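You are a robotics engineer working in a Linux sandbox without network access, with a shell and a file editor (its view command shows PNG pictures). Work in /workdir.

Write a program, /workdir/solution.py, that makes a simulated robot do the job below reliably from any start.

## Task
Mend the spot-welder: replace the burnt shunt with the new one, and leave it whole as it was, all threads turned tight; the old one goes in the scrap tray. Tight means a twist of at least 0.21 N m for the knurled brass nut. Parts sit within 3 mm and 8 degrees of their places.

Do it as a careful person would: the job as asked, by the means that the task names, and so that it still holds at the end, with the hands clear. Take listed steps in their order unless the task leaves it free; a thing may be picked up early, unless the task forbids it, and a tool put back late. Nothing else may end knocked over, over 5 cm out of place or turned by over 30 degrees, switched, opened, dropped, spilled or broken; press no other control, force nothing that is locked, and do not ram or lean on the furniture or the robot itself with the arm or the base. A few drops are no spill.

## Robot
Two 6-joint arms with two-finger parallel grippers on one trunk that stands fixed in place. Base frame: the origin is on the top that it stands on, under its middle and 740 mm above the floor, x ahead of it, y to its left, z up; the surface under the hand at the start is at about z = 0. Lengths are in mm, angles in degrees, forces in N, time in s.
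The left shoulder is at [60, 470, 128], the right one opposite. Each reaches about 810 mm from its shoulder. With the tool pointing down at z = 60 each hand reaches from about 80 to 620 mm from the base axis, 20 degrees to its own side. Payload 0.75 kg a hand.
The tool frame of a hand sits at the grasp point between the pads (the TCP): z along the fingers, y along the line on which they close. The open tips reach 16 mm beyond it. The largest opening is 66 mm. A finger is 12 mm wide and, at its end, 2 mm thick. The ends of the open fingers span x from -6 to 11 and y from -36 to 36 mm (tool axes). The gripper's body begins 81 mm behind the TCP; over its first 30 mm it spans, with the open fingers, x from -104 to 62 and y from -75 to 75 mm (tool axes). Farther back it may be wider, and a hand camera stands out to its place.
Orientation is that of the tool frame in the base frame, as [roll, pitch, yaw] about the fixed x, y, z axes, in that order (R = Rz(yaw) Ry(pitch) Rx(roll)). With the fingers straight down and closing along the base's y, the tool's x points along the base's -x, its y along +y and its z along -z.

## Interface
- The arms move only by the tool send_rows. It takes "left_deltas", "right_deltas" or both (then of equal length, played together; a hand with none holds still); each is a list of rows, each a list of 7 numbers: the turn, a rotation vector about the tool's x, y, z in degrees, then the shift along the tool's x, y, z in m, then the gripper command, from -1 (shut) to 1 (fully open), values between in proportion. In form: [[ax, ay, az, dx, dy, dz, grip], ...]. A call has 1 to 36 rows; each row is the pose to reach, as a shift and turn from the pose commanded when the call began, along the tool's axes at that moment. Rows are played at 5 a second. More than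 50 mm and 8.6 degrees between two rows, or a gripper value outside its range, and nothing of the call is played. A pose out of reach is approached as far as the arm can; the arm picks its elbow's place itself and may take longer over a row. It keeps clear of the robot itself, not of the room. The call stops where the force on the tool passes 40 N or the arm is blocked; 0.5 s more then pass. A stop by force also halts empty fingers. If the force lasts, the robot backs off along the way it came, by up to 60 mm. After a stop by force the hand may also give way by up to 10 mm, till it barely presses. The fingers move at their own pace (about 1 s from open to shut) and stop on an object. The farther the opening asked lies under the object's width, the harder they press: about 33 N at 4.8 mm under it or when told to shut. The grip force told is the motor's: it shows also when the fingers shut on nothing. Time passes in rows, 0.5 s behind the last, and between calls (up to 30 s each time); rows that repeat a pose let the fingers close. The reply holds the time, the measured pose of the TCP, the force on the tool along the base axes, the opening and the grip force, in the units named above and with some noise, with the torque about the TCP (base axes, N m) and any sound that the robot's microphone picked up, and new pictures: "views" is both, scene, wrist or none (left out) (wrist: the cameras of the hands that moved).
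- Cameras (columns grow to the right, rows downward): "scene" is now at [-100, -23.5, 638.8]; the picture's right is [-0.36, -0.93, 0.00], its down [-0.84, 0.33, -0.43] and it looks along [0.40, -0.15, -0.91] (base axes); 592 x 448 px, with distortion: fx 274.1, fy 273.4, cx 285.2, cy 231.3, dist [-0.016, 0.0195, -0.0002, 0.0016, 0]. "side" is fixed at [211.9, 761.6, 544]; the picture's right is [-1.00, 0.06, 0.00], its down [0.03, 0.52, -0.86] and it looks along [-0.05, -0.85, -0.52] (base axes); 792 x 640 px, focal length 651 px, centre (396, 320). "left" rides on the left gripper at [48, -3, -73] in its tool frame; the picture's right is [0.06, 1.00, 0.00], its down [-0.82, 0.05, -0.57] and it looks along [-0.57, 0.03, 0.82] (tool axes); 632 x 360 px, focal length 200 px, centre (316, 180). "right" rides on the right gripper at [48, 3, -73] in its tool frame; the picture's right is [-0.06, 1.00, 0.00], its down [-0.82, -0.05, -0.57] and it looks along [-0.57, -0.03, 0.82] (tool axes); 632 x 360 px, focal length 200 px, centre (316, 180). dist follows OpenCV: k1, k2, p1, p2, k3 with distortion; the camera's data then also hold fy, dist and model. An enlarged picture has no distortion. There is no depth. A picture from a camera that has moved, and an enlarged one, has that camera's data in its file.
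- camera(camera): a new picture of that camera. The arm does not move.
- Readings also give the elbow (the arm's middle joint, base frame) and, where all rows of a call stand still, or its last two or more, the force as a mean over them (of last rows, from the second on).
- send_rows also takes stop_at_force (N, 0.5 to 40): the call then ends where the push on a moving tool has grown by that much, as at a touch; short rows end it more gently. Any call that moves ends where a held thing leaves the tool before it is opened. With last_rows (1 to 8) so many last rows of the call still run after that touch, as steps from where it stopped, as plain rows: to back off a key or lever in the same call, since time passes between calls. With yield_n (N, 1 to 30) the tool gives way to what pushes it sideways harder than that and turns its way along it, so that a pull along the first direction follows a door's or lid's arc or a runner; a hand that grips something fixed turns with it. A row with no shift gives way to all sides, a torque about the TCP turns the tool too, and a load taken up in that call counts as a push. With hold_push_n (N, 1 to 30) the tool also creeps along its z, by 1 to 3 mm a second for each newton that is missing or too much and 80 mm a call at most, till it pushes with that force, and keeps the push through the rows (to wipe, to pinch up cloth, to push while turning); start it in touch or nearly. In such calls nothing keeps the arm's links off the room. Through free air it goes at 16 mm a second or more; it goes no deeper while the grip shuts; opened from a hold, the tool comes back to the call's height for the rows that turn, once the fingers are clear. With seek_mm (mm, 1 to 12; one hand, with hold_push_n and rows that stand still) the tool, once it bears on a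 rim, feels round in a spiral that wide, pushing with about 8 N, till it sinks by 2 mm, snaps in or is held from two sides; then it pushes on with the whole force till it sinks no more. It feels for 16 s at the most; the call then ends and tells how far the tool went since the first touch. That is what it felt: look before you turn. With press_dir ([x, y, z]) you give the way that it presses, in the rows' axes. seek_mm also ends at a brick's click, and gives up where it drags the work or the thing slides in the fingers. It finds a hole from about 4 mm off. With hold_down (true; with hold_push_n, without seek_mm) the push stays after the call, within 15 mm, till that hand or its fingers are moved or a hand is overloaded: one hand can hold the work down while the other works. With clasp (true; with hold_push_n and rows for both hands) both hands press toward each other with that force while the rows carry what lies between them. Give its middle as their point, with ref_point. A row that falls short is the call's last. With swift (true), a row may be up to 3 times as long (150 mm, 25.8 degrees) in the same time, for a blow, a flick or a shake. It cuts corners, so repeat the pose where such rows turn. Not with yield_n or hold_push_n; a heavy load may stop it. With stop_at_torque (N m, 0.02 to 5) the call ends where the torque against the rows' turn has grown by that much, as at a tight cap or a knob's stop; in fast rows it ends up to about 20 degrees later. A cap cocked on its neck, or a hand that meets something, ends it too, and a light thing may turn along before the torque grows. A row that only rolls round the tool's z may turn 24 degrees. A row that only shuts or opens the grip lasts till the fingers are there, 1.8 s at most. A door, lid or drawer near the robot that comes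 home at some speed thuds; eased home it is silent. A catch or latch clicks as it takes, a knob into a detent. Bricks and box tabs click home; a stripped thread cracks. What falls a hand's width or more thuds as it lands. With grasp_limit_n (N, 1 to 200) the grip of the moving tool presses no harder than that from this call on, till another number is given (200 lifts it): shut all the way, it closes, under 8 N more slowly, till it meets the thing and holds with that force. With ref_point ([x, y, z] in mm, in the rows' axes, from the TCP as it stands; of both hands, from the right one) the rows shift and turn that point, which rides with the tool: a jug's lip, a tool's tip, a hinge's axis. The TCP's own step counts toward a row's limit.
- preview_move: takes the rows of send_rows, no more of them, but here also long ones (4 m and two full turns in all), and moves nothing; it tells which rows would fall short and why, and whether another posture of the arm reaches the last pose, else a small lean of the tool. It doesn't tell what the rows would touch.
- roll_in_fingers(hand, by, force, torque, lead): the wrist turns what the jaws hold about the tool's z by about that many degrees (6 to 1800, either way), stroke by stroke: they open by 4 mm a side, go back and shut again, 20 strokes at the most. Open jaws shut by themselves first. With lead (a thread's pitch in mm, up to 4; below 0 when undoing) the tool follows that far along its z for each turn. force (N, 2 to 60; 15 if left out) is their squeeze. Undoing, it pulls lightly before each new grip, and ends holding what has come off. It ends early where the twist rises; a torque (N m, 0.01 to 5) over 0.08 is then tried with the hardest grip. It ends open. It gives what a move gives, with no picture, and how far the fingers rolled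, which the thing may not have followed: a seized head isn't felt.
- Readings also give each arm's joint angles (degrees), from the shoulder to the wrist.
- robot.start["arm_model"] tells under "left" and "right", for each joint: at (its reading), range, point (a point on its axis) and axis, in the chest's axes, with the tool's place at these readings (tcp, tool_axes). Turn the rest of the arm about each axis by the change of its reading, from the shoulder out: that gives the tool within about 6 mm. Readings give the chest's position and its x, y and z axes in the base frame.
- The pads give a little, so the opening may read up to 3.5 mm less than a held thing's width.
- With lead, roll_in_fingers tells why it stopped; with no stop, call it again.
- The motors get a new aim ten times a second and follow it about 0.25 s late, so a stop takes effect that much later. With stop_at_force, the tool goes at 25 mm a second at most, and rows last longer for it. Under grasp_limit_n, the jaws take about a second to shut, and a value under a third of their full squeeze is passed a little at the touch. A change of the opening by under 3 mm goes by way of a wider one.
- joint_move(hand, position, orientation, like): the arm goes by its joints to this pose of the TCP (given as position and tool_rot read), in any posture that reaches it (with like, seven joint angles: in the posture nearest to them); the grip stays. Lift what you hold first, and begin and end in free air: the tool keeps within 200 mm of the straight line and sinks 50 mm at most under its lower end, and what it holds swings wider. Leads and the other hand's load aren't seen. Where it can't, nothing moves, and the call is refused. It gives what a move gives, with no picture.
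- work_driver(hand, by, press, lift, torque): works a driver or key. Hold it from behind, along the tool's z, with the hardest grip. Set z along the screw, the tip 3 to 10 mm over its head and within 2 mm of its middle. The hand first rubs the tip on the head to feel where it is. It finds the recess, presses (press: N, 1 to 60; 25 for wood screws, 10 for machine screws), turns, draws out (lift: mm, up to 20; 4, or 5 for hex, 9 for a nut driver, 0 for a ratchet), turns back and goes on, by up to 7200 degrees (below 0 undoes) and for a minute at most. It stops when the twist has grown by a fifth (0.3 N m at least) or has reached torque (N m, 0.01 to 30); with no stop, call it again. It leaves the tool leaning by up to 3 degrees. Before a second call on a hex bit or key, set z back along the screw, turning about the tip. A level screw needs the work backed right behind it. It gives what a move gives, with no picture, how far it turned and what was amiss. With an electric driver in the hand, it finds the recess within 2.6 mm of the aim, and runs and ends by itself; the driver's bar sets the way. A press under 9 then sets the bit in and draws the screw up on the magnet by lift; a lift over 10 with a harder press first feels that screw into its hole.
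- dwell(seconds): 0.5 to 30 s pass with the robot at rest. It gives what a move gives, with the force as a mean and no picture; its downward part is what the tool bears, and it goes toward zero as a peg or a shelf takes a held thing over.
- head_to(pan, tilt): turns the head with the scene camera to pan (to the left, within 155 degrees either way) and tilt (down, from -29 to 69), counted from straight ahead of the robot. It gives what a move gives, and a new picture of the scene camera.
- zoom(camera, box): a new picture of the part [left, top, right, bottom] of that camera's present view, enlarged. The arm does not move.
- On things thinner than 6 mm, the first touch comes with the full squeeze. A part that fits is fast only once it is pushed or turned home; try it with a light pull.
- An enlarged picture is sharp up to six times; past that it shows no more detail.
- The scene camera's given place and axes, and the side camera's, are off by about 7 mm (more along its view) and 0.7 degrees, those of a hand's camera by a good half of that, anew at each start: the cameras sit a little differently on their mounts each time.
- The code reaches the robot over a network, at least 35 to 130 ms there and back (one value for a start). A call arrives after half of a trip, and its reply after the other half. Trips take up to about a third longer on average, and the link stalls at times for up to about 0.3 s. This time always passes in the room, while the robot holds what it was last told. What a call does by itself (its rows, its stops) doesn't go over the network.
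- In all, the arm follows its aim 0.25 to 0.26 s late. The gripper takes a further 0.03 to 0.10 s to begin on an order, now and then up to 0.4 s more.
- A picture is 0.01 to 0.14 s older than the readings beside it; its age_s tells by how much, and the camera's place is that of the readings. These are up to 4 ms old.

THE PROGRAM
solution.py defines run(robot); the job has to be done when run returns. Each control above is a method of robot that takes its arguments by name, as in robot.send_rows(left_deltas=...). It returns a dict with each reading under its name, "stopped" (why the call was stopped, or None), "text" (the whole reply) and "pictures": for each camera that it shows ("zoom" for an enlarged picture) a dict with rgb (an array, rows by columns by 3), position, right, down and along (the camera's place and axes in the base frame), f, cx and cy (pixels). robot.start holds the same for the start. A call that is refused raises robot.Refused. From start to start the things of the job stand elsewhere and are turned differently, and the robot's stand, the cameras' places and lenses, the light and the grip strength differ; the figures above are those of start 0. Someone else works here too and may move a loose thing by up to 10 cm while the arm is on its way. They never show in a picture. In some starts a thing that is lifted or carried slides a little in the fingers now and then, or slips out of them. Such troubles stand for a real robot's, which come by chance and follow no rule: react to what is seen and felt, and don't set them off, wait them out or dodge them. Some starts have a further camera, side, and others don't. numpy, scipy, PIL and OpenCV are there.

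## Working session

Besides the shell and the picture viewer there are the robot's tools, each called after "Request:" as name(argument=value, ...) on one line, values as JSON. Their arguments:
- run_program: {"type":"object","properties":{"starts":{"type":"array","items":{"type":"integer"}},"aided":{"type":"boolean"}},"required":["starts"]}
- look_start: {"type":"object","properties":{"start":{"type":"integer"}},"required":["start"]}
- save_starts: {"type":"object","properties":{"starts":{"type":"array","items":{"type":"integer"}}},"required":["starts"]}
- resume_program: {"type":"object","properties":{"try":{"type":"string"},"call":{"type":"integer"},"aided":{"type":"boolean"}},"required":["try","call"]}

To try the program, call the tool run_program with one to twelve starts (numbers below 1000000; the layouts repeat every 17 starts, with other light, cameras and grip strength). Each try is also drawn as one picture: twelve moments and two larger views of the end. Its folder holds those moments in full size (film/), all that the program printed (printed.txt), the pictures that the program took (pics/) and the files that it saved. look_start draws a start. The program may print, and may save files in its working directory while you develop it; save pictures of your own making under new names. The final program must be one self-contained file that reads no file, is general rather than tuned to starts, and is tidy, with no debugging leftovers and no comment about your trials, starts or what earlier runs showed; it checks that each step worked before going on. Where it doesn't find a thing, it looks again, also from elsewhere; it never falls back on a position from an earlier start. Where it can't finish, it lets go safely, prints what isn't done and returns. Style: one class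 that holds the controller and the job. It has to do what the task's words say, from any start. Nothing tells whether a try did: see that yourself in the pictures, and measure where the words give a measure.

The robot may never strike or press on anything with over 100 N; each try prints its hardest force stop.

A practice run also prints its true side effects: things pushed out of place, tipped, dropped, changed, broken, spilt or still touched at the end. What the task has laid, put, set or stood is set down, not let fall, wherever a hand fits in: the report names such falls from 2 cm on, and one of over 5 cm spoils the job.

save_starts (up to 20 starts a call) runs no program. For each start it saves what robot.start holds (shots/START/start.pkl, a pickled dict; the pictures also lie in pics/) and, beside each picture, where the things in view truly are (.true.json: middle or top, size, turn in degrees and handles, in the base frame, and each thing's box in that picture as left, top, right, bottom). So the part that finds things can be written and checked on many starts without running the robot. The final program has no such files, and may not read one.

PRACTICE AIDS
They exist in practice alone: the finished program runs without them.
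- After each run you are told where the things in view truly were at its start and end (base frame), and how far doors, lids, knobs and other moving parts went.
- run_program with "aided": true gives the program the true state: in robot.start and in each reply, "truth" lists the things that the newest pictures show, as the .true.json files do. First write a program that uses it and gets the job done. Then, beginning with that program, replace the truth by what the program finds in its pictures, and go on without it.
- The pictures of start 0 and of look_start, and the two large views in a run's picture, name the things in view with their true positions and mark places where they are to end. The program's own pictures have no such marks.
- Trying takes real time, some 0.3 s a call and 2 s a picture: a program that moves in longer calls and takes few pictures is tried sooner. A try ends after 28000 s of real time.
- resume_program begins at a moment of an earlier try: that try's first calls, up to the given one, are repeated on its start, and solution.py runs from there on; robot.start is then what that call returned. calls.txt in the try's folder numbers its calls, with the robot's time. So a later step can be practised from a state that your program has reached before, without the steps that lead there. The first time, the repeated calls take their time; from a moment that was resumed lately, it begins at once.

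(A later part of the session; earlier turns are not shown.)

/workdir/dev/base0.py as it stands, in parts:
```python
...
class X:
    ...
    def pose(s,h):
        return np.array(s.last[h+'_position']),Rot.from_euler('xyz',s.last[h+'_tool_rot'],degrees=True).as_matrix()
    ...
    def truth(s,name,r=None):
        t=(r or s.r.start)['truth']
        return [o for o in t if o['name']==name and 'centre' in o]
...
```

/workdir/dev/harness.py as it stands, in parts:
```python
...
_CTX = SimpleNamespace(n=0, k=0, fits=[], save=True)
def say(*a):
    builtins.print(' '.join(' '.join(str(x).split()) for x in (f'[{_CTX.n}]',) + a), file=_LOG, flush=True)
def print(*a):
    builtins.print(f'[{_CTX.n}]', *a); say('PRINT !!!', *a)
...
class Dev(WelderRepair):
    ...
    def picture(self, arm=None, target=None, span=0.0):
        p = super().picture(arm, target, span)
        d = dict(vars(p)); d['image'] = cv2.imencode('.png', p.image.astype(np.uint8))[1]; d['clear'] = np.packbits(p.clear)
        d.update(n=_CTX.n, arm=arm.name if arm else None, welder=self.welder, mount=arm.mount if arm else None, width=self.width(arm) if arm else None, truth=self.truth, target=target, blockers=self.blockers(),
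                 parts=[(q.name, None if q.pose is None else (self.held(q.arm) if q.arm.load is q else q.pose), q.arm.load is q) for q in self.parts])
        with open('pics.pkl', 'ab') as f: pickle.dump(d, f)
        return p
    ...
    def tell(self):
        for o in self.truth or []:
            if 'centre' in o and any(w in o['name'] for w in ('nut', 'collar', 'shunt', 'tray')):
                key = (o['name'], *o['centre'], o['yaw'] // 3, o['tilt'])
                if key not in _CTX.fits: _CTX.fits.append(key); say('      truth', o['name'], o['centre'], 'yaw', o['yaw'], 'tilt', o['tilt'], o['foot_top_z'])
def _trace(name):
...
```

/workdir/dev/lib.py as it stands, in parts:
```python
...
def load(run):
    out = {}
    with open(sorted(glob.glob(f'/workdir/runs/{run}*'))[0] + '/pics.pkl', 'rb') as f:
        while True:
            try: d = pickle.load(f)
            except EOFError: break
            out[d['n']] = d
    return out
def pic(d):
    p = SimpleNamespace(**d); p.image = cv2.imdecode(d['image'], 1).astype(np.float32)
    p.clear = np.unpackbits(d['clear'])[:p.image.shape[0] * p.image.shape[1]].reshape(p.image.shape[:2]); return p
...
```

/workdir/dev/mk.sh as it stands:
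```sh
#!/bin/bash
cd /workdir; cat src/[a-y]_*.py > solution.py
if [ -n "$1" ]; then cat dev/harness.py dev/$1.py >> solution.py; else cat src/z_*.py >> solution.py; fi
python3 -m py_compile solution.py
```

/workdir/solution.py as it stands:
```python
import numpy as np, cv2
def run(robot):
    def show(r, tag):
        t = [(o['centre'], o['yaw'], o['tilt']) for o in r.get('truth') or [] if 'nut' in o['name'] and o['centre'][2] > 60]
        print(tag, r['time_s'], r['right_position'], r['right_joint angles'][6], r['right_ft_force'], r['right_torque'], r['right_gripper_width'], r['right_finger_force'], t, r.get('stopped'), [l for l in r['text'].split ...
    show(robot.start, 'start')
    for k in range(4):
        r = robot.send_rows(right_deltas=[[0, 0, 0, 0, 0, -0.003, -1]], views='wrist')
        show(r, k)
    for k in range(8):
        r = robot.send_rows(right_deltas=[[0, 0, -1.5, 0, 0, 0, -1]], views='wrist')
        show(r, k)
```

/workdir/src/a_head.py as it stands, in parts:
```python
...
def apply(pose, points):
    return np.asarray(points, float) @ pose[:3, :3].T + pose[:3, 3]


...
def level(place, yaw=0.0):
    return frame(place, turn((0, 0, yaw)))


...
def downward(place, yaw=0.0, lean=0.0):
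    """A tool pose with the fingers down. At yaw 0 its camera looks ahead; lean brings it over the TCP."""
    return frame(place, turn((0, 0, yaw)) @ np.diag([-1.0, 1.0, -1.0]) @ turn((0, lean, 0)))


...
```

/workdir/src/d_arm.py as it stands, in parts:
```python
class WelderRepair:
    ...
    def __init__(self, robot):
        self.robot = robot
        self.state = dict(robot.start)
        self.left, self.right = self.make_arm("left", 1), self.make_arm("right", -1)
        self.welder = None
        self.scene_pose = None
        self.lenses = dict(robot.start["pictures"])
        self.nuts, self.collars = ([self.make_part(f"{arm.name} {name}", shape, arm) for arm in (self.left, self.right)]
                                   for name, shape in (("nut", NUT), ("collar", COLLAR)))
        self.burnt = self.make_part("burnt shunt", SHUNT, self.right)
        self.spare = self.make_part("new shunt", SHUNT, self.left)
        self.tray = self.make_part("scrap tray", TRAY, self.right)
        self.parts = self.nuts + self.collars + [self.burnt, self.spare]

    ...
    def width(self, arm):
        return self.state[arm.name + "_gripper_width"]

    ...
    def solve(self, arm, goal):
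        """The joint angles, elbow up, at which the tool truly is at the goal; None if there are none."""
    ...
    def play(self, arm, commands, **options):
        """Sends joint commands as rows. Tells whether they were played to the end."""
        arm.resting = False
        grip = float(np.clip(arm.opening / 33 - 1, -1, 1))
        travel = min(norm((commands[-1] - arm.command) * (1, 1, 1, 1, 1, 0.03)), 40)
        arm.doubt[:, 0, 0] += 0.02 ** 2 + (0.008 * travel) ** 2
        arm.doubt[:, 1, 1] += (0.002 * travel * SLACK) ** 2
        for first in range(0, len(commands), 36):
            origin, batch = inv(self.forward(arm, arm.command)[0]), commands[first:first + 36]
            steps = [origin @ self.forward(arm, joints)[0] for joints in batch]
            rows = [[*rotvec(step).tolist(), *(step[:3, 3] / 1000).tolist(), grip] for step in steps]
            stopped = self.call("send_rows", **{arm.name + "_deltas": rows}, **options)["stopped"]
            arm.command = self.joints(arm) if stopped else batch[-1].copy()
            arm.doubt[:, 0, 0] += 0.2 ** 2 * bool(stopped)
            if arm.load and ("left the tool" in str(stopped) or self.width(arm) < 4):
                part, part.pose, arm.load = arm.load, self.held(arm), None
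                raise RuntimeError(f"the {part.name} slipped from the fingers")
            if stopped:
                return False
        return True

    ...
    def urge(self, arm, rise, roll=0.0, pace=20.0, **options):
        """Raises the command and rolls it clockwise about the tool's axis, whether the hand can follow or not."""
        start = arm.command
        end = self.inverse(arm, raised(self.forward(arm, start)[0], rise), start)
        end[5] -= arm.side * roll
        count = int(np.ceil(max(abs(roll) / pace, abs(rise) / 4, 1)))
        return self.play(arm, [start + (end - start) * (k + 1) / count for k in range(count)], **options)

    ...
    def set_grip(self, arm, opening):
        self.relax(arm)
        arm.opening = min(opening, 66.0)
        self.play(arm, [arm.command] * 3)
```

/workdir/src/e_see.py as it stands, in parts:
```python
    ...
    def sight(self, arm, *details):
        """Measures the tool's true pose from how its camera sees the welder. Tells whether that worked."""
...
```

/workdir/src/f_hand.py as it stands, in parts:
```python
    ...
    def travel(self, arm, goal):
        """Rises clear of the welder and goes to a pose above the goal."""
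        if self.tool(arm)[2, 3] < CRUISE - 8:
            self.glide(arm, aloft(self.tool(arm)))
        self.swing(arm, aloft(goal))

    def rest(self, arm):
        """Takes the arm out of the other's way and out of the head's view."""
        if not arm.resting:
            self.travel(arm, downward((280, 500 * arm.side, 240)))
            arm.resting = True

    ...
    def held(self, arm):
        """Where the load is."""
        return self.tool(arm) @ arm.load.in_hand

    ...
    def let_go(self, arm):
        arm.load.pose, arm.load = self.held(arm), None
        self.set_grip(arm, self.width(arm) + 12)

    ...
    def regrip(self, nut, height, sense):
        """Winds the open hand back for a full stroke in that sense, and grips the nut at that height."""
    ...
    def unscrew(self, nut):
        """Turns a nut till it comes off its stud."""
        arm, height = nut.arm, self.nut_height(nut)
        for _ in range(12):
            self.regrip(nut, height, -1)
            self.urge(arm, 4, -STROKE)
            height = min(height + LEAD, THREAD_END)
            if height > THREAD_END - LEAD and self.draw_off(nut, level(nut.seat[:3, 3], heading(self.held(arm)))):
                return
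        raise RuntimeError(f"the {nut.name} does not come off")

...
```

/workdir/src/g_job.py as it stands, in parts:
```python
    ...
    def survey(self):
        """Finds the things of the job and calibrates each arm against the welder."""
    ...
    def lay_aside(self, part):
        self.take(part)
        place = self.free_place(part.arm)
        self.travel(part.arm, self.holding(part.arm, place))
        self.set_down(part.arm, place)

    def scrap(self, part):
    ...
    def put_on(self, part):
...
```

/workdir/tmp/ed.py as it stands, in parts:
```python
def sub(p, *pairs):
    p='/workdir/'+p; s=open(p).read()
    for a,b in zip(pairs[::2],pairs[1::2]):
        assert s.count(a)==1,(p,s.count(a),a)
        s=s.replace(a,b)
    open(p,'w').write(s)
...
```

View /workdir/tmp/m.jpg

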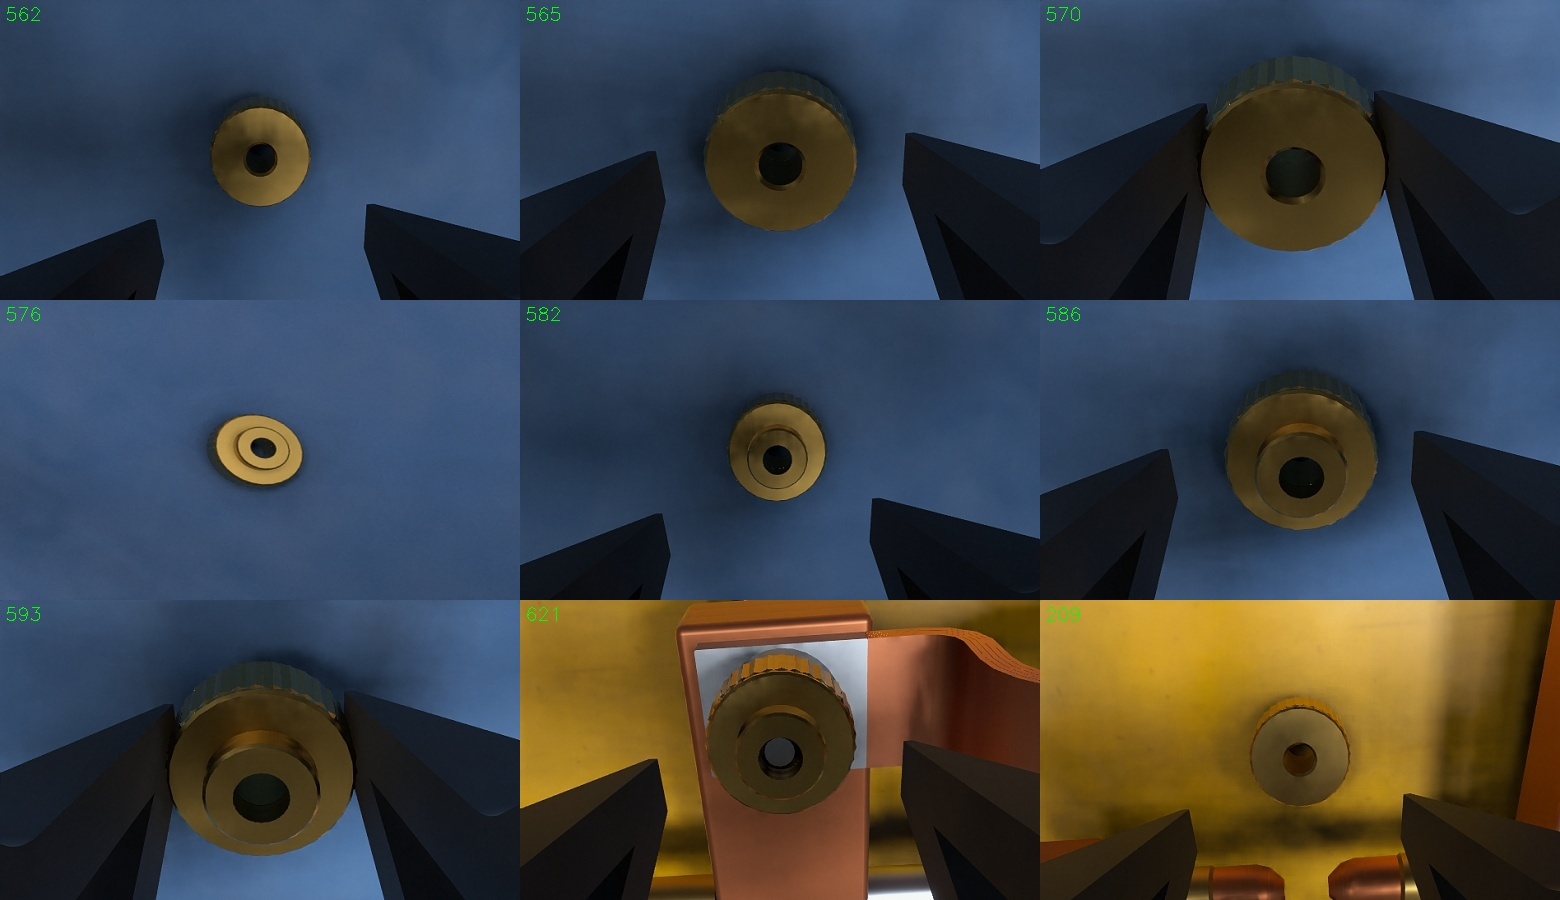

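```bash
cd /workdir && cp -r src src_v018 && cat tmp/ed.py && cat >> dev/harness.py <<'EOF'
class Skip(Exception): pass
class Dropper(Dev):
    """Loosens the grip on purpose, to practise the recovery."""
    fuse = None
    def call(self, control, **k):
        if control == 'send_rows' and self.fuse is not None:
            h = 'left' if 'left_deltas' in k else 'right'; arm = getattr(self, h); rows = k[h + '_deltas']
            if arm.load and not arm.load.on_stud and self.held(arm)[2, 3] > 12 and arm.opening == 0:
                at = np.cumsum(norm(np.diff(np.vstack([np.zeros(3), np.array(rows)[:, 3:6] * 1000]), axis=0), axis=1))
                if at[-1] > self.fuse:
                    i = int(np.argmax(at > self.fuse)); self.fuse = None
                    while len(rows) < min(i + 7, 36): rows.append(list(rows[-1]))
                    for r in rows[i:i + 3]: r[6] = (self.width(arm) + 5) / 33 - 1
                    say('!!! DROP', arm.load.name, 'row', i, 'of', len(rows))
                else: self.fuse -= at[-1]
        return super().call(control, **k)
EOF
cat > dev/exp20.py <<'EOF'
class Data(Dropper):
    def true_of(self, part):
        key = {'nut': 'nut', 'collar': 'collar'}.get(part.name.split()[1], part.name)
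        c = [o for o in self.truth if key in o['name'] and 'centre' in o]
        others = [q.pose[:3, 3] for q in self.parts if q is not part and q.shape is part.shape and q.pose is not None]
        if part.shape.round: c = [o for o in c if norm((self.mine(o['centre']) - others[0])[:2]) > 14]
        return c[0] if c else None
    def mine(self, c): return apply(self.welder, np.array(c) - self.mid)
    def go(self):
        self.mid = np.array([o['centre'] for o in self.truth if o['name'] == 'burnt shunt'][0]) * (1, 1, 0)
        rng = np.random.default_rng(int(abs(self.state['left_position'][0] * 1000 + self.state['right_position'][1] * 10)))
        self.survey()
        for part in self.nuts + self.collars[::-1] + [self.burnt, self.spare]:
            arm = part.arm
            try:
                self.rest(self.left); self.rest(self.right)
                if part is not self.spare and any(q.on_stud and q.shape.seat > part.shape.seat and (part is self.burnt or q.arm is arm) for q in self.parts): continue
                self.picture(); n0 = _CTX.n
                for attempt in range(3):
                    self.fuse = rng.uniform(0, 50) if rng.random() < 0.5 and not attempt and part is not self.spare else rng.uniform(30, 200 if part is not self.spare else 450)
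                    try:
                        if part is self.spare: self.put_on(part)
                        elif part is self.burnt: self.scrap(part)
                        else: self.lay_aside(part)
                        break
                    except RuntimeError as e:
                        say('!!!', e); last = part.pose
                    self.rest(arm); self.picture(); n1 = _CTX.n
                    o = self.true_of(part)
                    if o is None: say('!!! HIDDEN', part.name); builtins.print('hidden', part.name); part.pose = None; break
                    c = self.mine(o['centre']); part.pose = level(c - (0, 0, part.shape.height / 2))
                    builtins.print(part.name, 'from', (inv(self.welder) @ last)[:3, 3].round(), 'to', np.array(o['centre']) - self.mid, o['yaw'], o['tilt'])
                    if norm((c - part.seat[:3, 3])[:2]) < 3 and o['tilt'] < 5 and o['foot_top_z'][0] < 90: part.on_stud = True; continue
                    self.picture(None, c + rng.normal(0, 4, 3), 2 * part.shape.half[1] + (60 if part.shape.round else 110)); n2 = _CTX.n
                    n3 = None
                    for a in (arm, self.left if arm is self.right else self.right):
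                        view = downward((c[0], c[1], 160))
                        if self.solve(a, view) is not None and norm(c[:2]) > 150:
                            self.travel(a, view); self.set_grip(a, 66); self.sight(a)
                            self.picture(a, c, 2 * part.shape.half[1] + 50); n3 = _CTX.n
                            break
                    with open('cases.pkl', 'ab') as f: pickle.dump(dict(part=part.name, n=(n0, n1, n2, n3), truth=o, centre=c, last=last), f)
                    break
            except (RuntimeError, self.robot.Refused) as e:
                say('!!! skip', e); builtins.print('skip', part.name, e)
                if arm.load: self.let_go(arm)
def run(robot):
    d = Data(robot); d.truth = robot.start.get('truth'); d.tell(); d.go()
EOF
python3 - <<'EOF'
exec(open('/workdir/tmp/ed.py').read())
sub('/workdir/src/d_arm.py', '''            if arm.load and ("left the tool" in str(stopped) or self.width(arm) < 4):
                part, part.pose, arm.load = arm.load, self.held(arm), None
                raise RuntimeError(f"the {part.name} slipped from the fingers")
''', '''            if arm.load and ("left the tool" in str(stopped) or self.width(arm) < 4):
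                part, part.pose, arm.load = arm.load, self.held(arm), None
                self.set_grip(arm, 10)
                raise RuntimeError(f"the {part.name} slipped from the fingers")
''')
sub('/workdir/src/f_hand.py', '''        for _ in range(12):
            self.regrip(nut, height, -1)
            self.urge(arm, 4, -STROKE)
            height = min(height + LEAD, THREAD_END)
''', '''        for stroke in range(12):
            self.regrip(nut, height, -1)
            if stroke or height < THREAD_END - LEAD:
                self.urge(arm, 4, -STROKE)
                height = min(height + LEAD, THREAD_END)
''')
EOF
dev/mk.sh exp20
```

```text
def sub(p, *pairs):
    p='/workdir/'+p; s=open(p).read()
    for a,b in zip(pairs[::2],pairs[1::2]):
        assert s.count(a)==1,(p,s.count(a),a)
        s=s.replace(a,b)
    open(p,'w').write(s)
def cut(p, a, b, new):
    p='/workdir/'+p; s=open(p).read(); i=s.index(a); j=s.index(b,i) if b else len(s)
    open(p,'w').write(s[:i]+new+s[j:])Traceback (most recent call last):
  File "<stdin>", line 2, in <module>
  File "<string>", line 2, in sub
FileNotFoundError: [Errno 2] No such file or directory: '/workdir//workdir/src/d_arm.py'
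```

Request:
run_program(starts=[120,121,122,123,124,125,126,127,128,129,130,131], aided=true)

```text
start 120: the program ran to its end; ended at 717 s after 381 calls; force stops 0; side effects: none; picture: runs/021_start120/film.png
truly, at the start (base frame, mm): new shunt middle [377.0, 237.0, 26.0], turned -43.0 degrees; pressure collar middle [263.0, 5.0, 74.0], turned -90.0 degrees; pressure collar middle [263.0, -125.0, 74.0], turned -90.0 degrees; knurled brass nut middle [263.0, 5.0, 88.0], turned -90.0 degrees; knurled brass nut middle [263.0, -125.0, 88.0], turned -90.0 degrees; burnt shunt middle [263.0, -60.0, 88.0], turned -90.0 degrees; scrap tray top [303.0, -415.0, 4.0], turned -90.0 degrees; leaflet middle [568.0, -105.0, 133.0], turned -94.0 degrees; scrap tray middle [303.0, -415.0, 15.0], turned -90.0 degrees
truly, at the end (base frame, mm): new shunt middle [397.0, 66.0, 81.0], turned 12.0 degrees; pressure collar middle [233.0, 19.0, 16.0], turned -98.0 degrees; pressure collar middle [179.0, -224.0, 6.0], turned -132.0 degrees; knurled brass nut middle [135.0, 30.0, 9.0], turned -58.0 degrees; knurled brass nut middle [225.0, -147.0, 19.0], turned -58.0 degrees; burnt shunt middle [279.0, -82.0, 88.0], turned -79.0 degrees; scrap tray top [303.0, -415.0, 4.0], turned -90.0 degrees; scrap tray middle [303.0, -415.0, 15.0], turned -90.0 degrees; leaflet middle [568.0, -105.0, 133.0], turned -94.0 degrees; mug middle [588.0, -530.0, 48.0], turned 50.0 degrees; dust mask middle [588.0, 410.0, 32.0], turned -70.0 degrees
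left nut from [ -1.  66. 128.] to [ 0. 65. 95.] 19.0 0
left nut from [-115.  148.  128.] to [-128.   90.    9.] -58.0 0
right nut from [-102. -135.  131.] to [-38. -87.  19.] -58.0 0
right collar from [  1. -64. 135.] to [  0. -66.  74.] -88.0 0
right collar from [-115. -150.  132.] to [ -84. -164.    6.] -132.0 0
left collar from [  1.  65. 133.] to [ 1. 65. 74.] -92.0 0
left collar from [-115.  167.  133.] to [-30.  79.  16.] -98.0 180
burnt shunt from [  39. -349.  106.] to [ 16. -22.  88.] -79.0 0
new shunt from [  3.  -0. 122.] to [134. 126.  81.] 12.0 53

start 121: the program ran to its end; ended at 648 s after 361 calls; force stops 0; side effects: gun nut1 on the floor; picture: runs/021_start121/film.png
truly, at the start (base frame, mm): new shunt middle [282.0, 305.0, 26.0], turned -151.0 degrees; pressure collar middle [263.0, 5.0, 74.0], turned -90.0 degrees; pressure collar middle [263.0, -125.0, 74.0], turned -90.0 degrees; knurled brass nut middle [263.0, 5.0, 88.0], turned -90.0 degrees; knurled brass nut middle [263.0, -125.0, 88.0], turned -90.0 degrees; burnt shunt middle [263.0, -60.0, 88.0], turned -90.0 degrees; scrap tray top [303.0, -415.0, 4.0], turned -90.0 degrees; leaflet middle [575.0, 37.0, 133.0], turned -103.0 degrees; scrap tray middle [303.0, -415.0, 15.0], turned -90.0 degrees
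truly, at the end (base frame, mm): new shunt middle [286.0, 282.0, 15.0], turned -147.0 degrees; pressure collar middle [171.0, 67.0, 6.0], turned -90.0 degrees; pressure collar middle [166.0, -198.0, 6.0], turned -82.0 degrees; knurled brass nut middle [61.0, 31.0, 9.0], turned -43.0 degrees; knurled brass nut middle [454.0, 511.0, -725.0], turned -99.0 degrees; burnt shunt middle [322.0, -180.0, 90.0], turned -66.0 degrees; scrap tray top [303.0, -415.0, 4.0], turned -90.0 degrees; scrap tray middle [303.0, -415.0, 15.0], turned -90.0 degrees; dust mask middle [588.0, 410.0, 32.0], turned -70.0 degrees; mug middle [588.0, -530.0, 48.0], turned 50.0 degrees; leaflet middle [575.0, 37.0, 133.0], turned -103.0 degrees
left nut from [ -1.  65. 128.] to [ 0. 65. 95.] 19.0 0
left nut from [19. 78. 88.] to [ 0. 65. 95.] -49.0 0
left nut from [-112.  149.  128.] to [-202.   91.    9.] -43.0 180
right nut from [ -3. -68. 129.] to [ 191.  571. -725.] -99.0 90
right collar from [-110. -148.  133.] to [ -97. -138.    6.] -82.0 0
left collar from [-112.  150.  131.] to [-92. 127.   6.] -90.0 0
burnt shunt from [  43. -351.  108.] to [  59. -120.   90.] -66.0 2
new shunt from [ 10.   1. 118.] to [ 23. 342.  15.] -147.0 90

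start 122: the program ran to its end; ended at 569 s after 314 calls; force stops 0; side effects: gun nut0 on the floor; gun nut1 on the floor; picture: runs/021_start122/film.png
truly, at the start (base frame, mm): new shunt middle [379.0, 278.0, 26.0], turned 20.0 degrees; pressure collar middle [263.0, 5.0, 74.0], turned -90.0 degrees; pressure collar middle [263.0, -125.0, 74.0], turned -90.0 degrees; knurled brass nut middle [263.0, 5.0, 88.0], turned -90.0 degrees; knurled brass nut middle [263.0, -125.0, 88.0], turned -90.0 degrees; burnt shunt middle [263.0, -60.0, 88.0], turned -90.0 degrees; scrap tray top [303.0, -415.0, 4.0], turned -90.0 degrees; leaflet middle [557.0, -188.0, 133.0], turned -91.0 degrees; scrap tray middle [303.0, -415.0, 15.0], turned -90.0 degrees
truly, at the end (base frame, mm): new shunt middle [377.0, 270.0, 26.0], turned 25.0 degrees; pressure collar middle [227.0, 21.0, 16.0], turned -90.0 degrees; pressure collar middle [191.0, -200.0, 6.0], turned -138.0 degrees; knurled brass nut middle [-1126.0, -1311.0, -731.0], turned -31.0 degrees; knurled brass nut middle [-1618.0, 826.0, -725.0], turned 150.0 degrees; burnt shunt middle [302.0, -174.0, 87.0], turned -70.0 degrees; scrap tray top [303.0, -415.0, 4.0], turned -90.0 degrees; scrap tray middle [303.0, -415.0, 15.0], turned -90.0 degrees; dust mask middle [588.0, 410.0, 32.0], turned -70.0 degrees; mug middle [588.0, -530.0, 48.0], turned 50.0 degrees; leaflet middle [557.0, -188.0, 133.0], turned -91.0 degrees
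left nut from [-115.  148.  132.] to [-1389. -1251.  -731.] -31.0 0
right nut from [ -3. -68. 127.] to [-1881.   886.  -725.] 150.0 90
right collar from [-115. -148.  133.] to [ -72. -140.    6.] -138.0 180
left collar from [-116.  148.  132.] to [-36.  81.  16.] -90.0 0
burnt shunt from [  42. -350.  104.] to [  39. -114.   87.] -70.0 2
new shunt from [  8.   1. 118.] to [114. 330.  26.] 25.0 0

start 123: the program ran to its end; ended at 583 s after 319 calls; force stops 0; side effects: none; picture: runs/021_start123/film.png
truly, at the start (base frame, mm): new shunt middle [318.0, 439.0, 26.0], turned 50.0 degrees; pressure collar middle [163.0, 105.0, 74.0], turned -90.0 degrees; pressure collar middle [163.0, -25.0, 74.0], turned -90.0 degrees; knurled brass nut middle [163.0, 105.0, 88.0], turned -90.0 degrees; knurled brass nut middle [163.0, -25.0, 88.0], turned -90.0 degrees; burnt shunt middle [163.0, 40.0, 88.0], turned -90.0 degrees; scrap tray top [203.0, -315.0, 4.0], turned -90.0 degrees; mug middle [488.0, -430.0, 48.0], turned 50.0 degrees; leaflet middle [470.0, -4.0, 133.0], turned -83.0 degrees; scrap tray middle [203.0, -315.0, 15.0], turned -90.0 degrees; dust mask middle [488.0, 510.0, 32.0], turned -70.0 degrees
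truly, at the end (base frame, mm): new shunt middle [350.0, 381.0, 26.0], turned 52.0 degrees; pressure collar middle [64.0, 102.0, 6.0], turned -100.0 degrees; pressure collar middle [95.0, -62.0, 6.0], turned 29.0 degrees; knurled brass nut middle [89.0, 125.0, 9.0], turned -8.0 degrees; knurled brass nut middle [221.0, -231.0, 9.0], turned 110.0 degrees; burnt shunt middle [227.0, -95.0, 90.0], turned -63.0 degrees; scrap tray top [203.0, -315.0, 4.0], turned -90.0 degrees; dust mask middle [488.0, 510.0, 32.0], turned -70.0 degrees; mug middle [488.0, -430.0, 48.0], turned 50.0 degrees; scrap tray middle [203.0, -315.0, 15.0], turned -90.0 degrees; leaflet middle [470.0, -4.0, 133.0], turned -83.0 degrees
left nut from [ -0.  66. 132.] to [-65.  97.  13.] -36.0 159
right nut from [ -0. -70. 129.] to [  58. -271.    9.] 110.0 180
right collar from [  1. -65. 130.] to [  0. -65.  74.] -75.0 0
right collar from [-114. -192.  133.] to [ -68. -102.    6.] 29.0 180
left collar from [-111.  160.  133.] to [-99.  62.   6.] -100.0 180
burnt shunt from [  44. -352.  107.] to [  64. -135.   90.] -63.0 2
new shunt from [155. 400.   0.] to [187. 341.  26.] 52.0 0

start 124: the program ran to its end; ended at 584 s after 316 calls; force stops 0; side effects: none; picture: runs/021_start124/film.png
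truly, at the start (base frame, mm): new shunt middle [279.0, 409.0, 26.0], turned -159.0 degrees; pressure collar middle [213.0, 105.0, 74.0], turned -90.0 degrees; pressure collar middle [213.0, -25.0, 74.0], turned -90.0 degrees; knurled brass nut middle [213.0, 105.0, 88.0], turned -90.0 degrees; knurled brass nut middle [213.0, -25.0, 88.0], turned -90.0 degrees; burnt shunt middle [213.0, 40.0, 88.0], turned -90.0 degrees; scrap tray top [253.0, -315.0, 4.0], turned -90.0 degrees; leaflet middle [521.0, 115.0, 133.0], turned -101.0 degrees; scrap tray middle [253.0, -315.0, 15.0], turned -90.0 degrees; dust mask middle [538.0, 510.0, 32.0], turned -70.0 degrees; mug middle [538.0, -430.0, 48.0], turned 50.0 degrees
truly, at the end (base frame, mm): new shunt middle [314.0, 185.0, 114.0], turned -98.0 degrees; pressure collar middle [135.0, 153.0, 6.0], turned -90.0 degrees; pressure collar middle [279.0, -80.0, 16.0], turned 41.0 degrees; knurled brass nut middle [65.0, 117.0, 9.0], turned -123.0 degrees; knurled brass nut middle [106.0, -72.0, 9.0], turned -121.0 degrees; burnt shunt middle [293.0, -47.0, 81.0], turned -63.0 degrees; scrap tray top [253.0, -315.0, 4.0], turned -90.0 degrees; leaflet middle [521.0, 115.0, 133.0], turned -101.0 degrees; scrap tray middle [253.0, -315.0, 15.0], turned -90.0 degrees; mug middle [538.0, -430.0, 48.0], turned 50.0 degrees; dust mask middle [538.0, 510.0, 32.0], turned -70.0 degrees
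left nut from [-116.  147.  130.] to [-148.   77.    9.] -123.0 180
right nut from [ -96. -152.  135.] to [-107. -112.    9.] -121.0 0
right collar from [  0. -65. 137.] to [  0. -65.  74.] -91.0 0
right collar from [  1. -62. 139.] to [  8. -47.  74.] 61.0 180
left collar from [-116.  151.  134.] to [-78. 113.   6.] -90.0 0
burnt shunt from [  47. -350.  107.] to [ 80. -87.  81.] -63.0 68
new shunt from [  4.   5. 115.] to [101. 145. 114.] -98.0 0

start 125: the program ran to its end; ended at 586 s after 311 calls; force stops 0; side effects: none; picture: runs/021_start125/film.png
truly, at the start (base frame, mm): new shunt middle [278.0, 365.0, 26.0], turned -34.0 degrees; pressure collar middle [213.0, 105.0, 74.0], turned -90.0 degrees; pressure collar middle [213.0, -25.0, 74.0], turned -90.0 degrees; knurled brass nut middle [213.0, 105.0, 88.0], turned -90.0 degrees; knurled brass nut middle [213.0, -25.0, 88.0], turned -90.0 degrees; burnt shunt middle [213.0, 40.0, 88.0], turned -90.0 degrees; scrap tray top [253.0, -315.0, 4.0], turned -90.0 degrees; leaflet middle [538.0, -57.0, 133.0], turned -80.0 degrees; scrap tray middle [253.0, -315.0, 15.0], turned -90.0 degrees
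truly, at the end (base frame, mm): new shunt middle [274.0, 369.0, 26.0], turned -34.0 degrees; pressure collar middle [207.0, 139.0, 68.0], turned 110.0 degrees; pressure collar middle [230.0, 40.0, 16.0], turned -156.0 degrees; knurled brass nut middle [240.0, 127.0, 25.0], turned -108.0 degrees; knurled brass nut middle [193.0, -238.0, 9.0], turned 112.0 degrees; burnt shunt middle [252.0, 42.0, 82.0], turned -95.0 degrees; scrap tray top [254.0, -320.0, 4.0], turned -89.0 degrees; scrap tray middle [254.0, -320.0, 15.0], turned -89.0 degrees; mug middle [538.0, -430.0, 48.0], turned 50.0 degrees; dust mask middle [538.0, 510.0, 32.0], turned -70.0 degrees
left nut from [  1.  70. 129.] to [27. 87. 25.] -108.0 82
right nut from [ -1. -67. 129.] to [ -20. -278.    9.] 112.0 0
right collar from [-112. -174.  130.] to [  3. -45.  74.] 72.0 180
left collar from [-115.  149.  132.] to [-6. 87. 72.] 120.0 158
burnt shunt from [  46. -356.  106.] to [39.  2. 82.] -95.0 54
new shunt from [  4.   5. 118.] to [ 61. 329.  26.] -34.0 0

start 126: the program ran to its end; ended at 602 s after 341 calls; force stops 0; side effects: none; picture: runs/021_start126/film.png
truly, at the start (base frame, mm): new shunt middle [241.0, 345.0, 26.0], turned 125.0 degrees; pressure collar middle [263.0, 55.0, 74.0], turned -90.0 degrees; pressure collar middle [263.0, -75.0, 74.0], turned -90.0 degrees; knurled brass nut middle [263.0, 55.0, 88.0], turned -90.0 degrees; knurled brass nut middle [263.0, -75.0, 88.0], turned -90.0 degrees; burnt shunt middle [263.0, -10.0, 88.0], turned -90.0 degrees; scrap tray top [303.0, -365.0, 4.0], turned -90.0 degrees; scrap tray middle [303.0, -365.0, 15.0], turned -90.0 degrees; leaflet middle [621.0, 62.0, 133.0], turned -89.0 degrees
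truly, at the end (base frame, mm): new shunt middle [245.0, 343.0, 26.0], turned 121.0 degrees; pressure collar middle [68.0, 37.0, 6.0], turned 47.0 degrees; pressure collar middle [156.0, -150.0, 6.0], turned -91.0 degrees; knurled brass nut middle [253.0, 86.0, 71.0], turned 26.0 degrees; knurled brass nut middle [230.0, -156.0, 19.0], turned 35.0 degrees; burnt shunt middle [303.0, -364.0, 30.0], turned 0.0 degrees; scrap tray top [303.0, -365.0, 4.0], turned -90.0 degrees; scrap tray middle [303.0, -365.0, 15.0], turned -90.0 degrees; mug middle [588.0, -480.0, 48.0], turned 50.0 degrees; dust mask middle [588.0, 460.0, 32.0], turned -70.0 degrees
left nut from [-110.  145.  129.] to [-13.  96.  76.] 30.0 170
right nut from [ -2. -68. 127.] to [ -33. -146.   19.] 35.0 0
right collar from [-115. -149.  132.] to [-107. -140.    6.] -91.0 0
left collar from [-110.  149.  126.] to [-195.   47.    6.] 47.0 180
new shunt from [-20. 352. 121.] to [-18. 353.  26.] 121.0 0

start 127: the program ran to its end; ended at 635 s after 358 calls; force stops 0; side effects: gun nut0 on the floor; picture: runs/021_start127/film.png
truly, at the start (base frame, mm): new shunt middle [244.0, 359.0, 26.0], turned -152.0 degrees; pressure collar middle [263.0, 155.0, 74.0], turned -90.0 degrees; pressure collar middle [263.0, 25.0, 74.0], turned -90.0 degrees; knurled brass nut middle [263.0, 155.0, 88.0], turned -90.0 degrees; knurled brass nut middle [263.0, 25.0, 88.0], turned -90.0 degrees; burnt shunt middle [263.0, 90.0, 88.0], turned -90.0 degrees; scrap tray top [303.0, -265.0, 4.0], turned -90.0 degrees; scrap tray middle [303.0, -265.0, 15.0], turned -90.0 degrees; leaflet middle [614.0, 99.0, 133.0], turned -89.0 degrees
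truly, at the end (base frame, mm): new shunt middle [243.0, 363.0, 26.0], turned -155.0 degrees; pressure collar middle [77.0, 394.0, 13.0], turned 109.0 degrees; pressure collar middle [163.0, -50.0, 6.0], turned 117.0 degrees; knurled brass nut middle [751.0, 288.0, -731.0], turned 26.0 degrees; knurled brass nut middle [285.0, 56.0, 19.0], turned -73.0 degrees; burnt shunt middle [270.0, 65.0, 88.0], turned -72.0 degrees; scrap tray top [303.0, -265.0, 4.0], turned -90.0 degrees; scrap tray middle [303.0, -265.0, 15.0], turned -90.0 degrees; mug middle [588.0, -380.0, 48.0], turned 50.0 degrees; dust mask middle [588.0, 560.0, 32.0], turned -70.0 degrees
left nut from [-111.  148.  131.] to [ 488.  198. -731.] 26.0 180
right nut from [  0. -62. 131.] to [ 22. -34.  19.] -73.0 0
right collar from [  1. -65. 133.] to [  0. -65.  74.] -91.0 0
right collar from [ -1. -64. 133.] to [  0. -65.  74.] -91.0 0
right collar from [-113. -152.  131.] to [-100. -140.    6.] 117.0 0
left collar from [ -1.  66. 133.] to [-186.  304.   13.] 109.0 90
burnt shunt from [  38. -350.  106.] to [  7. -25.  88.] -72.0 0
new shunt from [-19. 271. 121.] to [-20. 273.  26.] -155.0 0

start 128: the program ran to its end; ended at 679 s after 356 calls; force stops 0; side effects: none; picture: runs/021_start128/film.png
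truly, at the start (base frame, mm): new shunt middle [101.0, 249.0, 26.0], turned -121.0 degrees; pressure collar middle [263.0, 55.0, 74.0], turned -90.0 degrees; pressure collar middle [263.0, -75.0, 74.0], turned -90.0 degrees; knurled brass nut middle [263.0, 55.0, 88.0], turned -90.0 degrees; knurled brass nut middle [263.0, -75.0, 88.0], turned -90.0 degrees; burnt shunt middle [263.0, -10.0, 88.0], turned -90.0 degrees; scrap tray top [303.0, -365.0, 4.0], turned -90.0 degrees; leaflet middle [570.0, -118.0, 133.0], turned -88.0 degrees; scrap tray middle [303.0, -365.0, 15.0], turned -90.0 degrees
truly, at the end (base frame, mm): new shunt middle [261.0, -4.0, 104.0], turned -91.0 degrees; pressure collar middle [169.0, 124.0, 6.0], turned 107.0 degrees; pressure collar middle [297.0, -37.0, 16.0], turned -62.0 degrees; knurled brass nut middle [251.0, 87.0, 71.0], turned 16.0 degrees; knurled brass nut middle [184.0, -99.0, 9.0], turned 9.0 degrees; burnt shunt middle [302.0, -5.0, 83.0], turned -95.0 degrees; scrap tray top [303.0, -365.0, 4.0], turned -90.0 degrees; scrap tray middle [303.0, -365.0, 15.0], turned -90.0 degrees; leaflet middle [570.0, -118.0, 133.0], turned -88.0 degrees; mug middle [588.0, -480.0, 48.0], turned 50.0 degrees
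left nut from [-115.  148.  129.] to [-13.  97.  71.] 22.0 180
right nut from [ -99. -132.  131.] to [-79. -89.   9.] 9.0 0
right collar from [-115. -160.  132.] to [  5. -46.  81.] -19.0 90
left collar from [-116.  149.  127.] to [-94. 134.   6.] 107.0 180
burnt shunt from [  40. -350.  105.] to [39.  5. 82.] -95.0 51
new shunt from [ 11.   5. 113.] to [ -2.   6. 104.] -91.0 12

start 129: the program ran to its end; ended at 640 s after 334 calls; force stops 0; side effects: gun nut1 on the floor; picture: runs/021_start129/film.png
truly, at the start (base frame, mm): new shunt middle [379.0, 303.0, 26.0], turned 26.0 degrees; pressure collar middle [263.0, 55.0, 74.0], turned -90.0 degrees; pressure collar middle [263.0, -75.0, 74.0], turned -90.0 degrees; knurled brass nut middle [263.0, 55.0, 88.0], turned -90.0 degrees; knurled brass nut middle [263.0, -75.0, 88.0], turned -90.0 degrees; burnt shunt middle [263.0, -10.0, 88.0], turned -90.0 degrees; scrap tray top [303.0, -365.0, 4.0], turned -90.0 degrees; leaflet middle [552.0, -14.0, 133.0], turned -85.0 degrees; scrap tray middle [303.0, -365.0, 15.0], turned -90.0 degrees
truly, at the end (base frame, mm): new shunt middle [381.0, 307.0, 26.0], turned 29.0 degrees; pressure collar middle [260.0, 87.0, 68.0], turned 76.0 degrees; pressure collar middle [199.0, -138.0, 6.0], turned 80.0 degrees; knurled brass nut middle [164.0, 33.0, 15.0], turned 3.0 degrees; knurled brass nut middle [-383.0, 3480.0, -725.0], turned -96.0 degrees; burnt shunt middle [309.0, -165.0, 67.0], turned -32.0 degrees; scrap tray top [303.0, -365.0, 4.0], turned -90.0 degrees; scrap tray middle [303.0, -365.0, 15.0], turned -90.0 degrees; dust mask middle [588.0, 460.0, 32.0], turned -70.0 degrees; mug middle [588.0, -480.0, 48.0],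 turned 50.0 degrees; leaflet middle [552.0, -14.0, 133.0], turned -85.0 degrees
left nut from [-112.  149.  129.] to [-99.  43.  15.] 3.0 90
right nut from [ -97. -132.  130.] to [-665. 3310. -725.] -96.0 90
right collar from [-111. -149.  132.] to [ -64. -128.    6.] 80.0 180
left collar from [-112.  151.  133.] to [-2. 94. 71.] 77.0 166
burnt shunt from [  40. -351.  104.] to [ 1.  0. 88.] -90.0 0
burnt shunt from [  41. -350.  106.] to [  46. -155.   67.] -32.0 24
new shunt from [117. 315. 121.] to [118. 317.  26.] 29.0 0

start 130: the program ran to its end; ended at 611 s after 310 calls; force stops 0; side effects: none; picture: runs/021_start130/film.png
truly, at the start (base frame, mm): new shunt middle [329.0, 432.0, 26.0], turned -135.0 degrees; pressure collar middle [213.0, 105.0, 74.0], turned -90.0 degrees; pressure collar middle [213.0, -25.0, 74.0], turned -90.0 degrees; knurled brass nut middle [213.0, 105.0, 88.0], turned -90.0 degrees; knurled brass nut middle [213.0, -25.0, 88.0], turned -90.0 degrees; burnt shunt middle [213.0, 40.0, 88.0], turned -90.0 degrees; scrap tray top [253.0, -315.0, 4.0], turned -90.0 degrees; leaflet middle [539.0, -3.0, 133.0], turned -92.0 degrees; scrap tray middle [253.0, -315.0, 15.0], turned -90.0 degrees
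truly, at the end (base frame, mm): 
left nut from [ -0.  69. 128.] to [ 3. 95. 76.] -24.0 156
right nut from [ -1. -68. 127.] to [ -23. -148.   19.] 14.0 0
right collar from [-114. -167.  133.] to [  15. -121.   23.] 143.0 90
left collar from [ 0. 65. 68.] to [ 0. 64. 74.] -89.0 0
new shunt from [  4.   4. 115.] to [116. 392.  26.] -135.0 0

start 131: the program ran to its end; ended at 557 s after 307 calls; force stops 0; side effects: gun nut0 on the floor; picture: runs/021_start131/film.png
truly, at the start (base frame, mm): new shunt middle [231.0, 393.0, 26.0], turned -157.0 degrees; pressure collar middle [263.0, 55.0, 74.0], turned -90.0 degrees; pressure collar middle [263.0, -75.0, 74.0], turned -90.0 degrees; knurled brass nut middle [263.0, 55.0, 88.0], turned -90.0 degrees; knurled brass nut middle [263.0, -75.0, 88.0], turned -90.0 degrees; burnt shunt middle [263.0, -10.0, 88.0], turned -90.0 degrees; scrap tray top [303.0, -365.0, 4.0], turned -90.0 degrees; leaflet middle [591.0, 46.0, 133.0], turned -79.0 degrees; scrap tray middle [303.0, -365.0, 15.0], turned -90.0 degrees
truly, at the end (base frame, mm): new shunt middle [230.0, 394.0, 26.0], turned -157.0 degrees; pressure collar middle [254.0, 86.0, 68.0], turned 147.0 degrees; pressure collar middle [218.0, -155.0, 16.0], turned -66.0 degrees; knurled brass nut middle [-1055.0, -42.0, -725.0], turned -171.0 degrees; knurled brass nut middle [180.0, -130.0, 9.0], turned -144.0 degrees; burnt shunt middle [304.0, -89.0, 86.0], turned -64.0 degrees; scrap tray top [303.0, -365.0, 4.0], turned -90.0 degrees; scrap tray middle [303.0, -365.0, 15.0], turned -90.0 degrees; mug middle [588.0, -480.0, 48.0], turned 50.0 degrees; dust mask middle [588.0, 460.0, 32.0], turned -70.0 degrees
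left nut from [-115.  148.  129.] to [-1318.   -32.  -725.] -171.0 90
right nut from [-101. -133.  133.] to [ -83. -120.    9.] -144.0 0
right collar from [-121. -188.  133.] to [ -45. -145.   16.] -66.0 0
left collar from [-113.  148.  132.] to [-9. 96. 68.] 147.0 180
burnt shunt from [  41. -350.  106.] to [ 41. -79.  86.] -64.0 2
new shunt from [-32. 406. 119.] to [-33. 404.  26.] -157.0 0
```

```bash
cd /workdir && python3 - <<'EOF'
exec(open('/workdir/tmp/ed.py').read())
sub('src/d_arm.py', '''                part, part.pose, arm.load = arm.load, self.held(arm), None
''', '''                part, part.pose, arm.load = arm.load, self.held(arm), None
                self.set_grip(arm, 10)
''')
sub('src/f_hand.py', '''        for _ in range(12):
            self.regrip(nut, height, -1)
            self.urge(arm, 4, -STROKE)
            height = min(height + LEAD, THREAD_END)
''', '''        for stroke in range(12):
            self.regrip(nut, height, -1)
            if stroke or height < THREAD_END - LEAD:
                self.urge(arm, 4, -STROKE)
                height = min(height + LEAD, THREAD_END)
''')
EOF
cat >> dev/lib.py <<'EOF'
def cases(pattern='021_*'):
    for run in sorted(glob.glob('/workdir/runs/' + pattern)):
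        name = run.split('/')[-1]; D = load(name)
        with open(run + '/cases.pkl', 'rb') as f:
            while True:
                try: c = pickle.load(f)
                except EOFError: break
                if c['centre'][2] > -20: yield SimpleNamespace(run=name, D=D, **c)
def sheet(ims, cols, size, out='/workdir/tmp/m.jpg'):
    ims = [(cv2.resize(i, size, interpolation=cv2.INTER_AREA), t) for i, t in ims]
    for i, t in ims: cv2.putText(i, t, (3, 13), 0, 0.42, (0, 0, 0), 3); cv2.putText(i, t, (3, 13), 0, 0.42, (255, 255, 255), 1)
    ims = [i for i, t in ims]
    while len(ims) % cols: ims.append(np.zeros_like(ims[0]))
    cv2.imwrite(out, np.vstack([np.hstack(ims[i:i + cols]) for i in range(0, len(ims), cols)]))
def bgr(p): return np.ascontiguousarray(p.image[..., ::-1].astype(np.uint8))
EOF
cat > tmp/v2.py <<'EOF'
exec(open('/workdir/dev/lib.py').read())
A, B = [], []
for c in cases():
    (B if 'shunt' in c.part else A).append((bgr(pic(c.D[c.n[2]])), c.run[-3:] + ' ' + c.part + ' %d' % c.truth['tilt']))
sheet(A, 8, (197, 150), 'tmp/m.jpg'); sheet(B, 6, (263, 200), 'tmp/m2.jpg')
EOF
python3 tmp/v2.py
```

```text
(no output)
```

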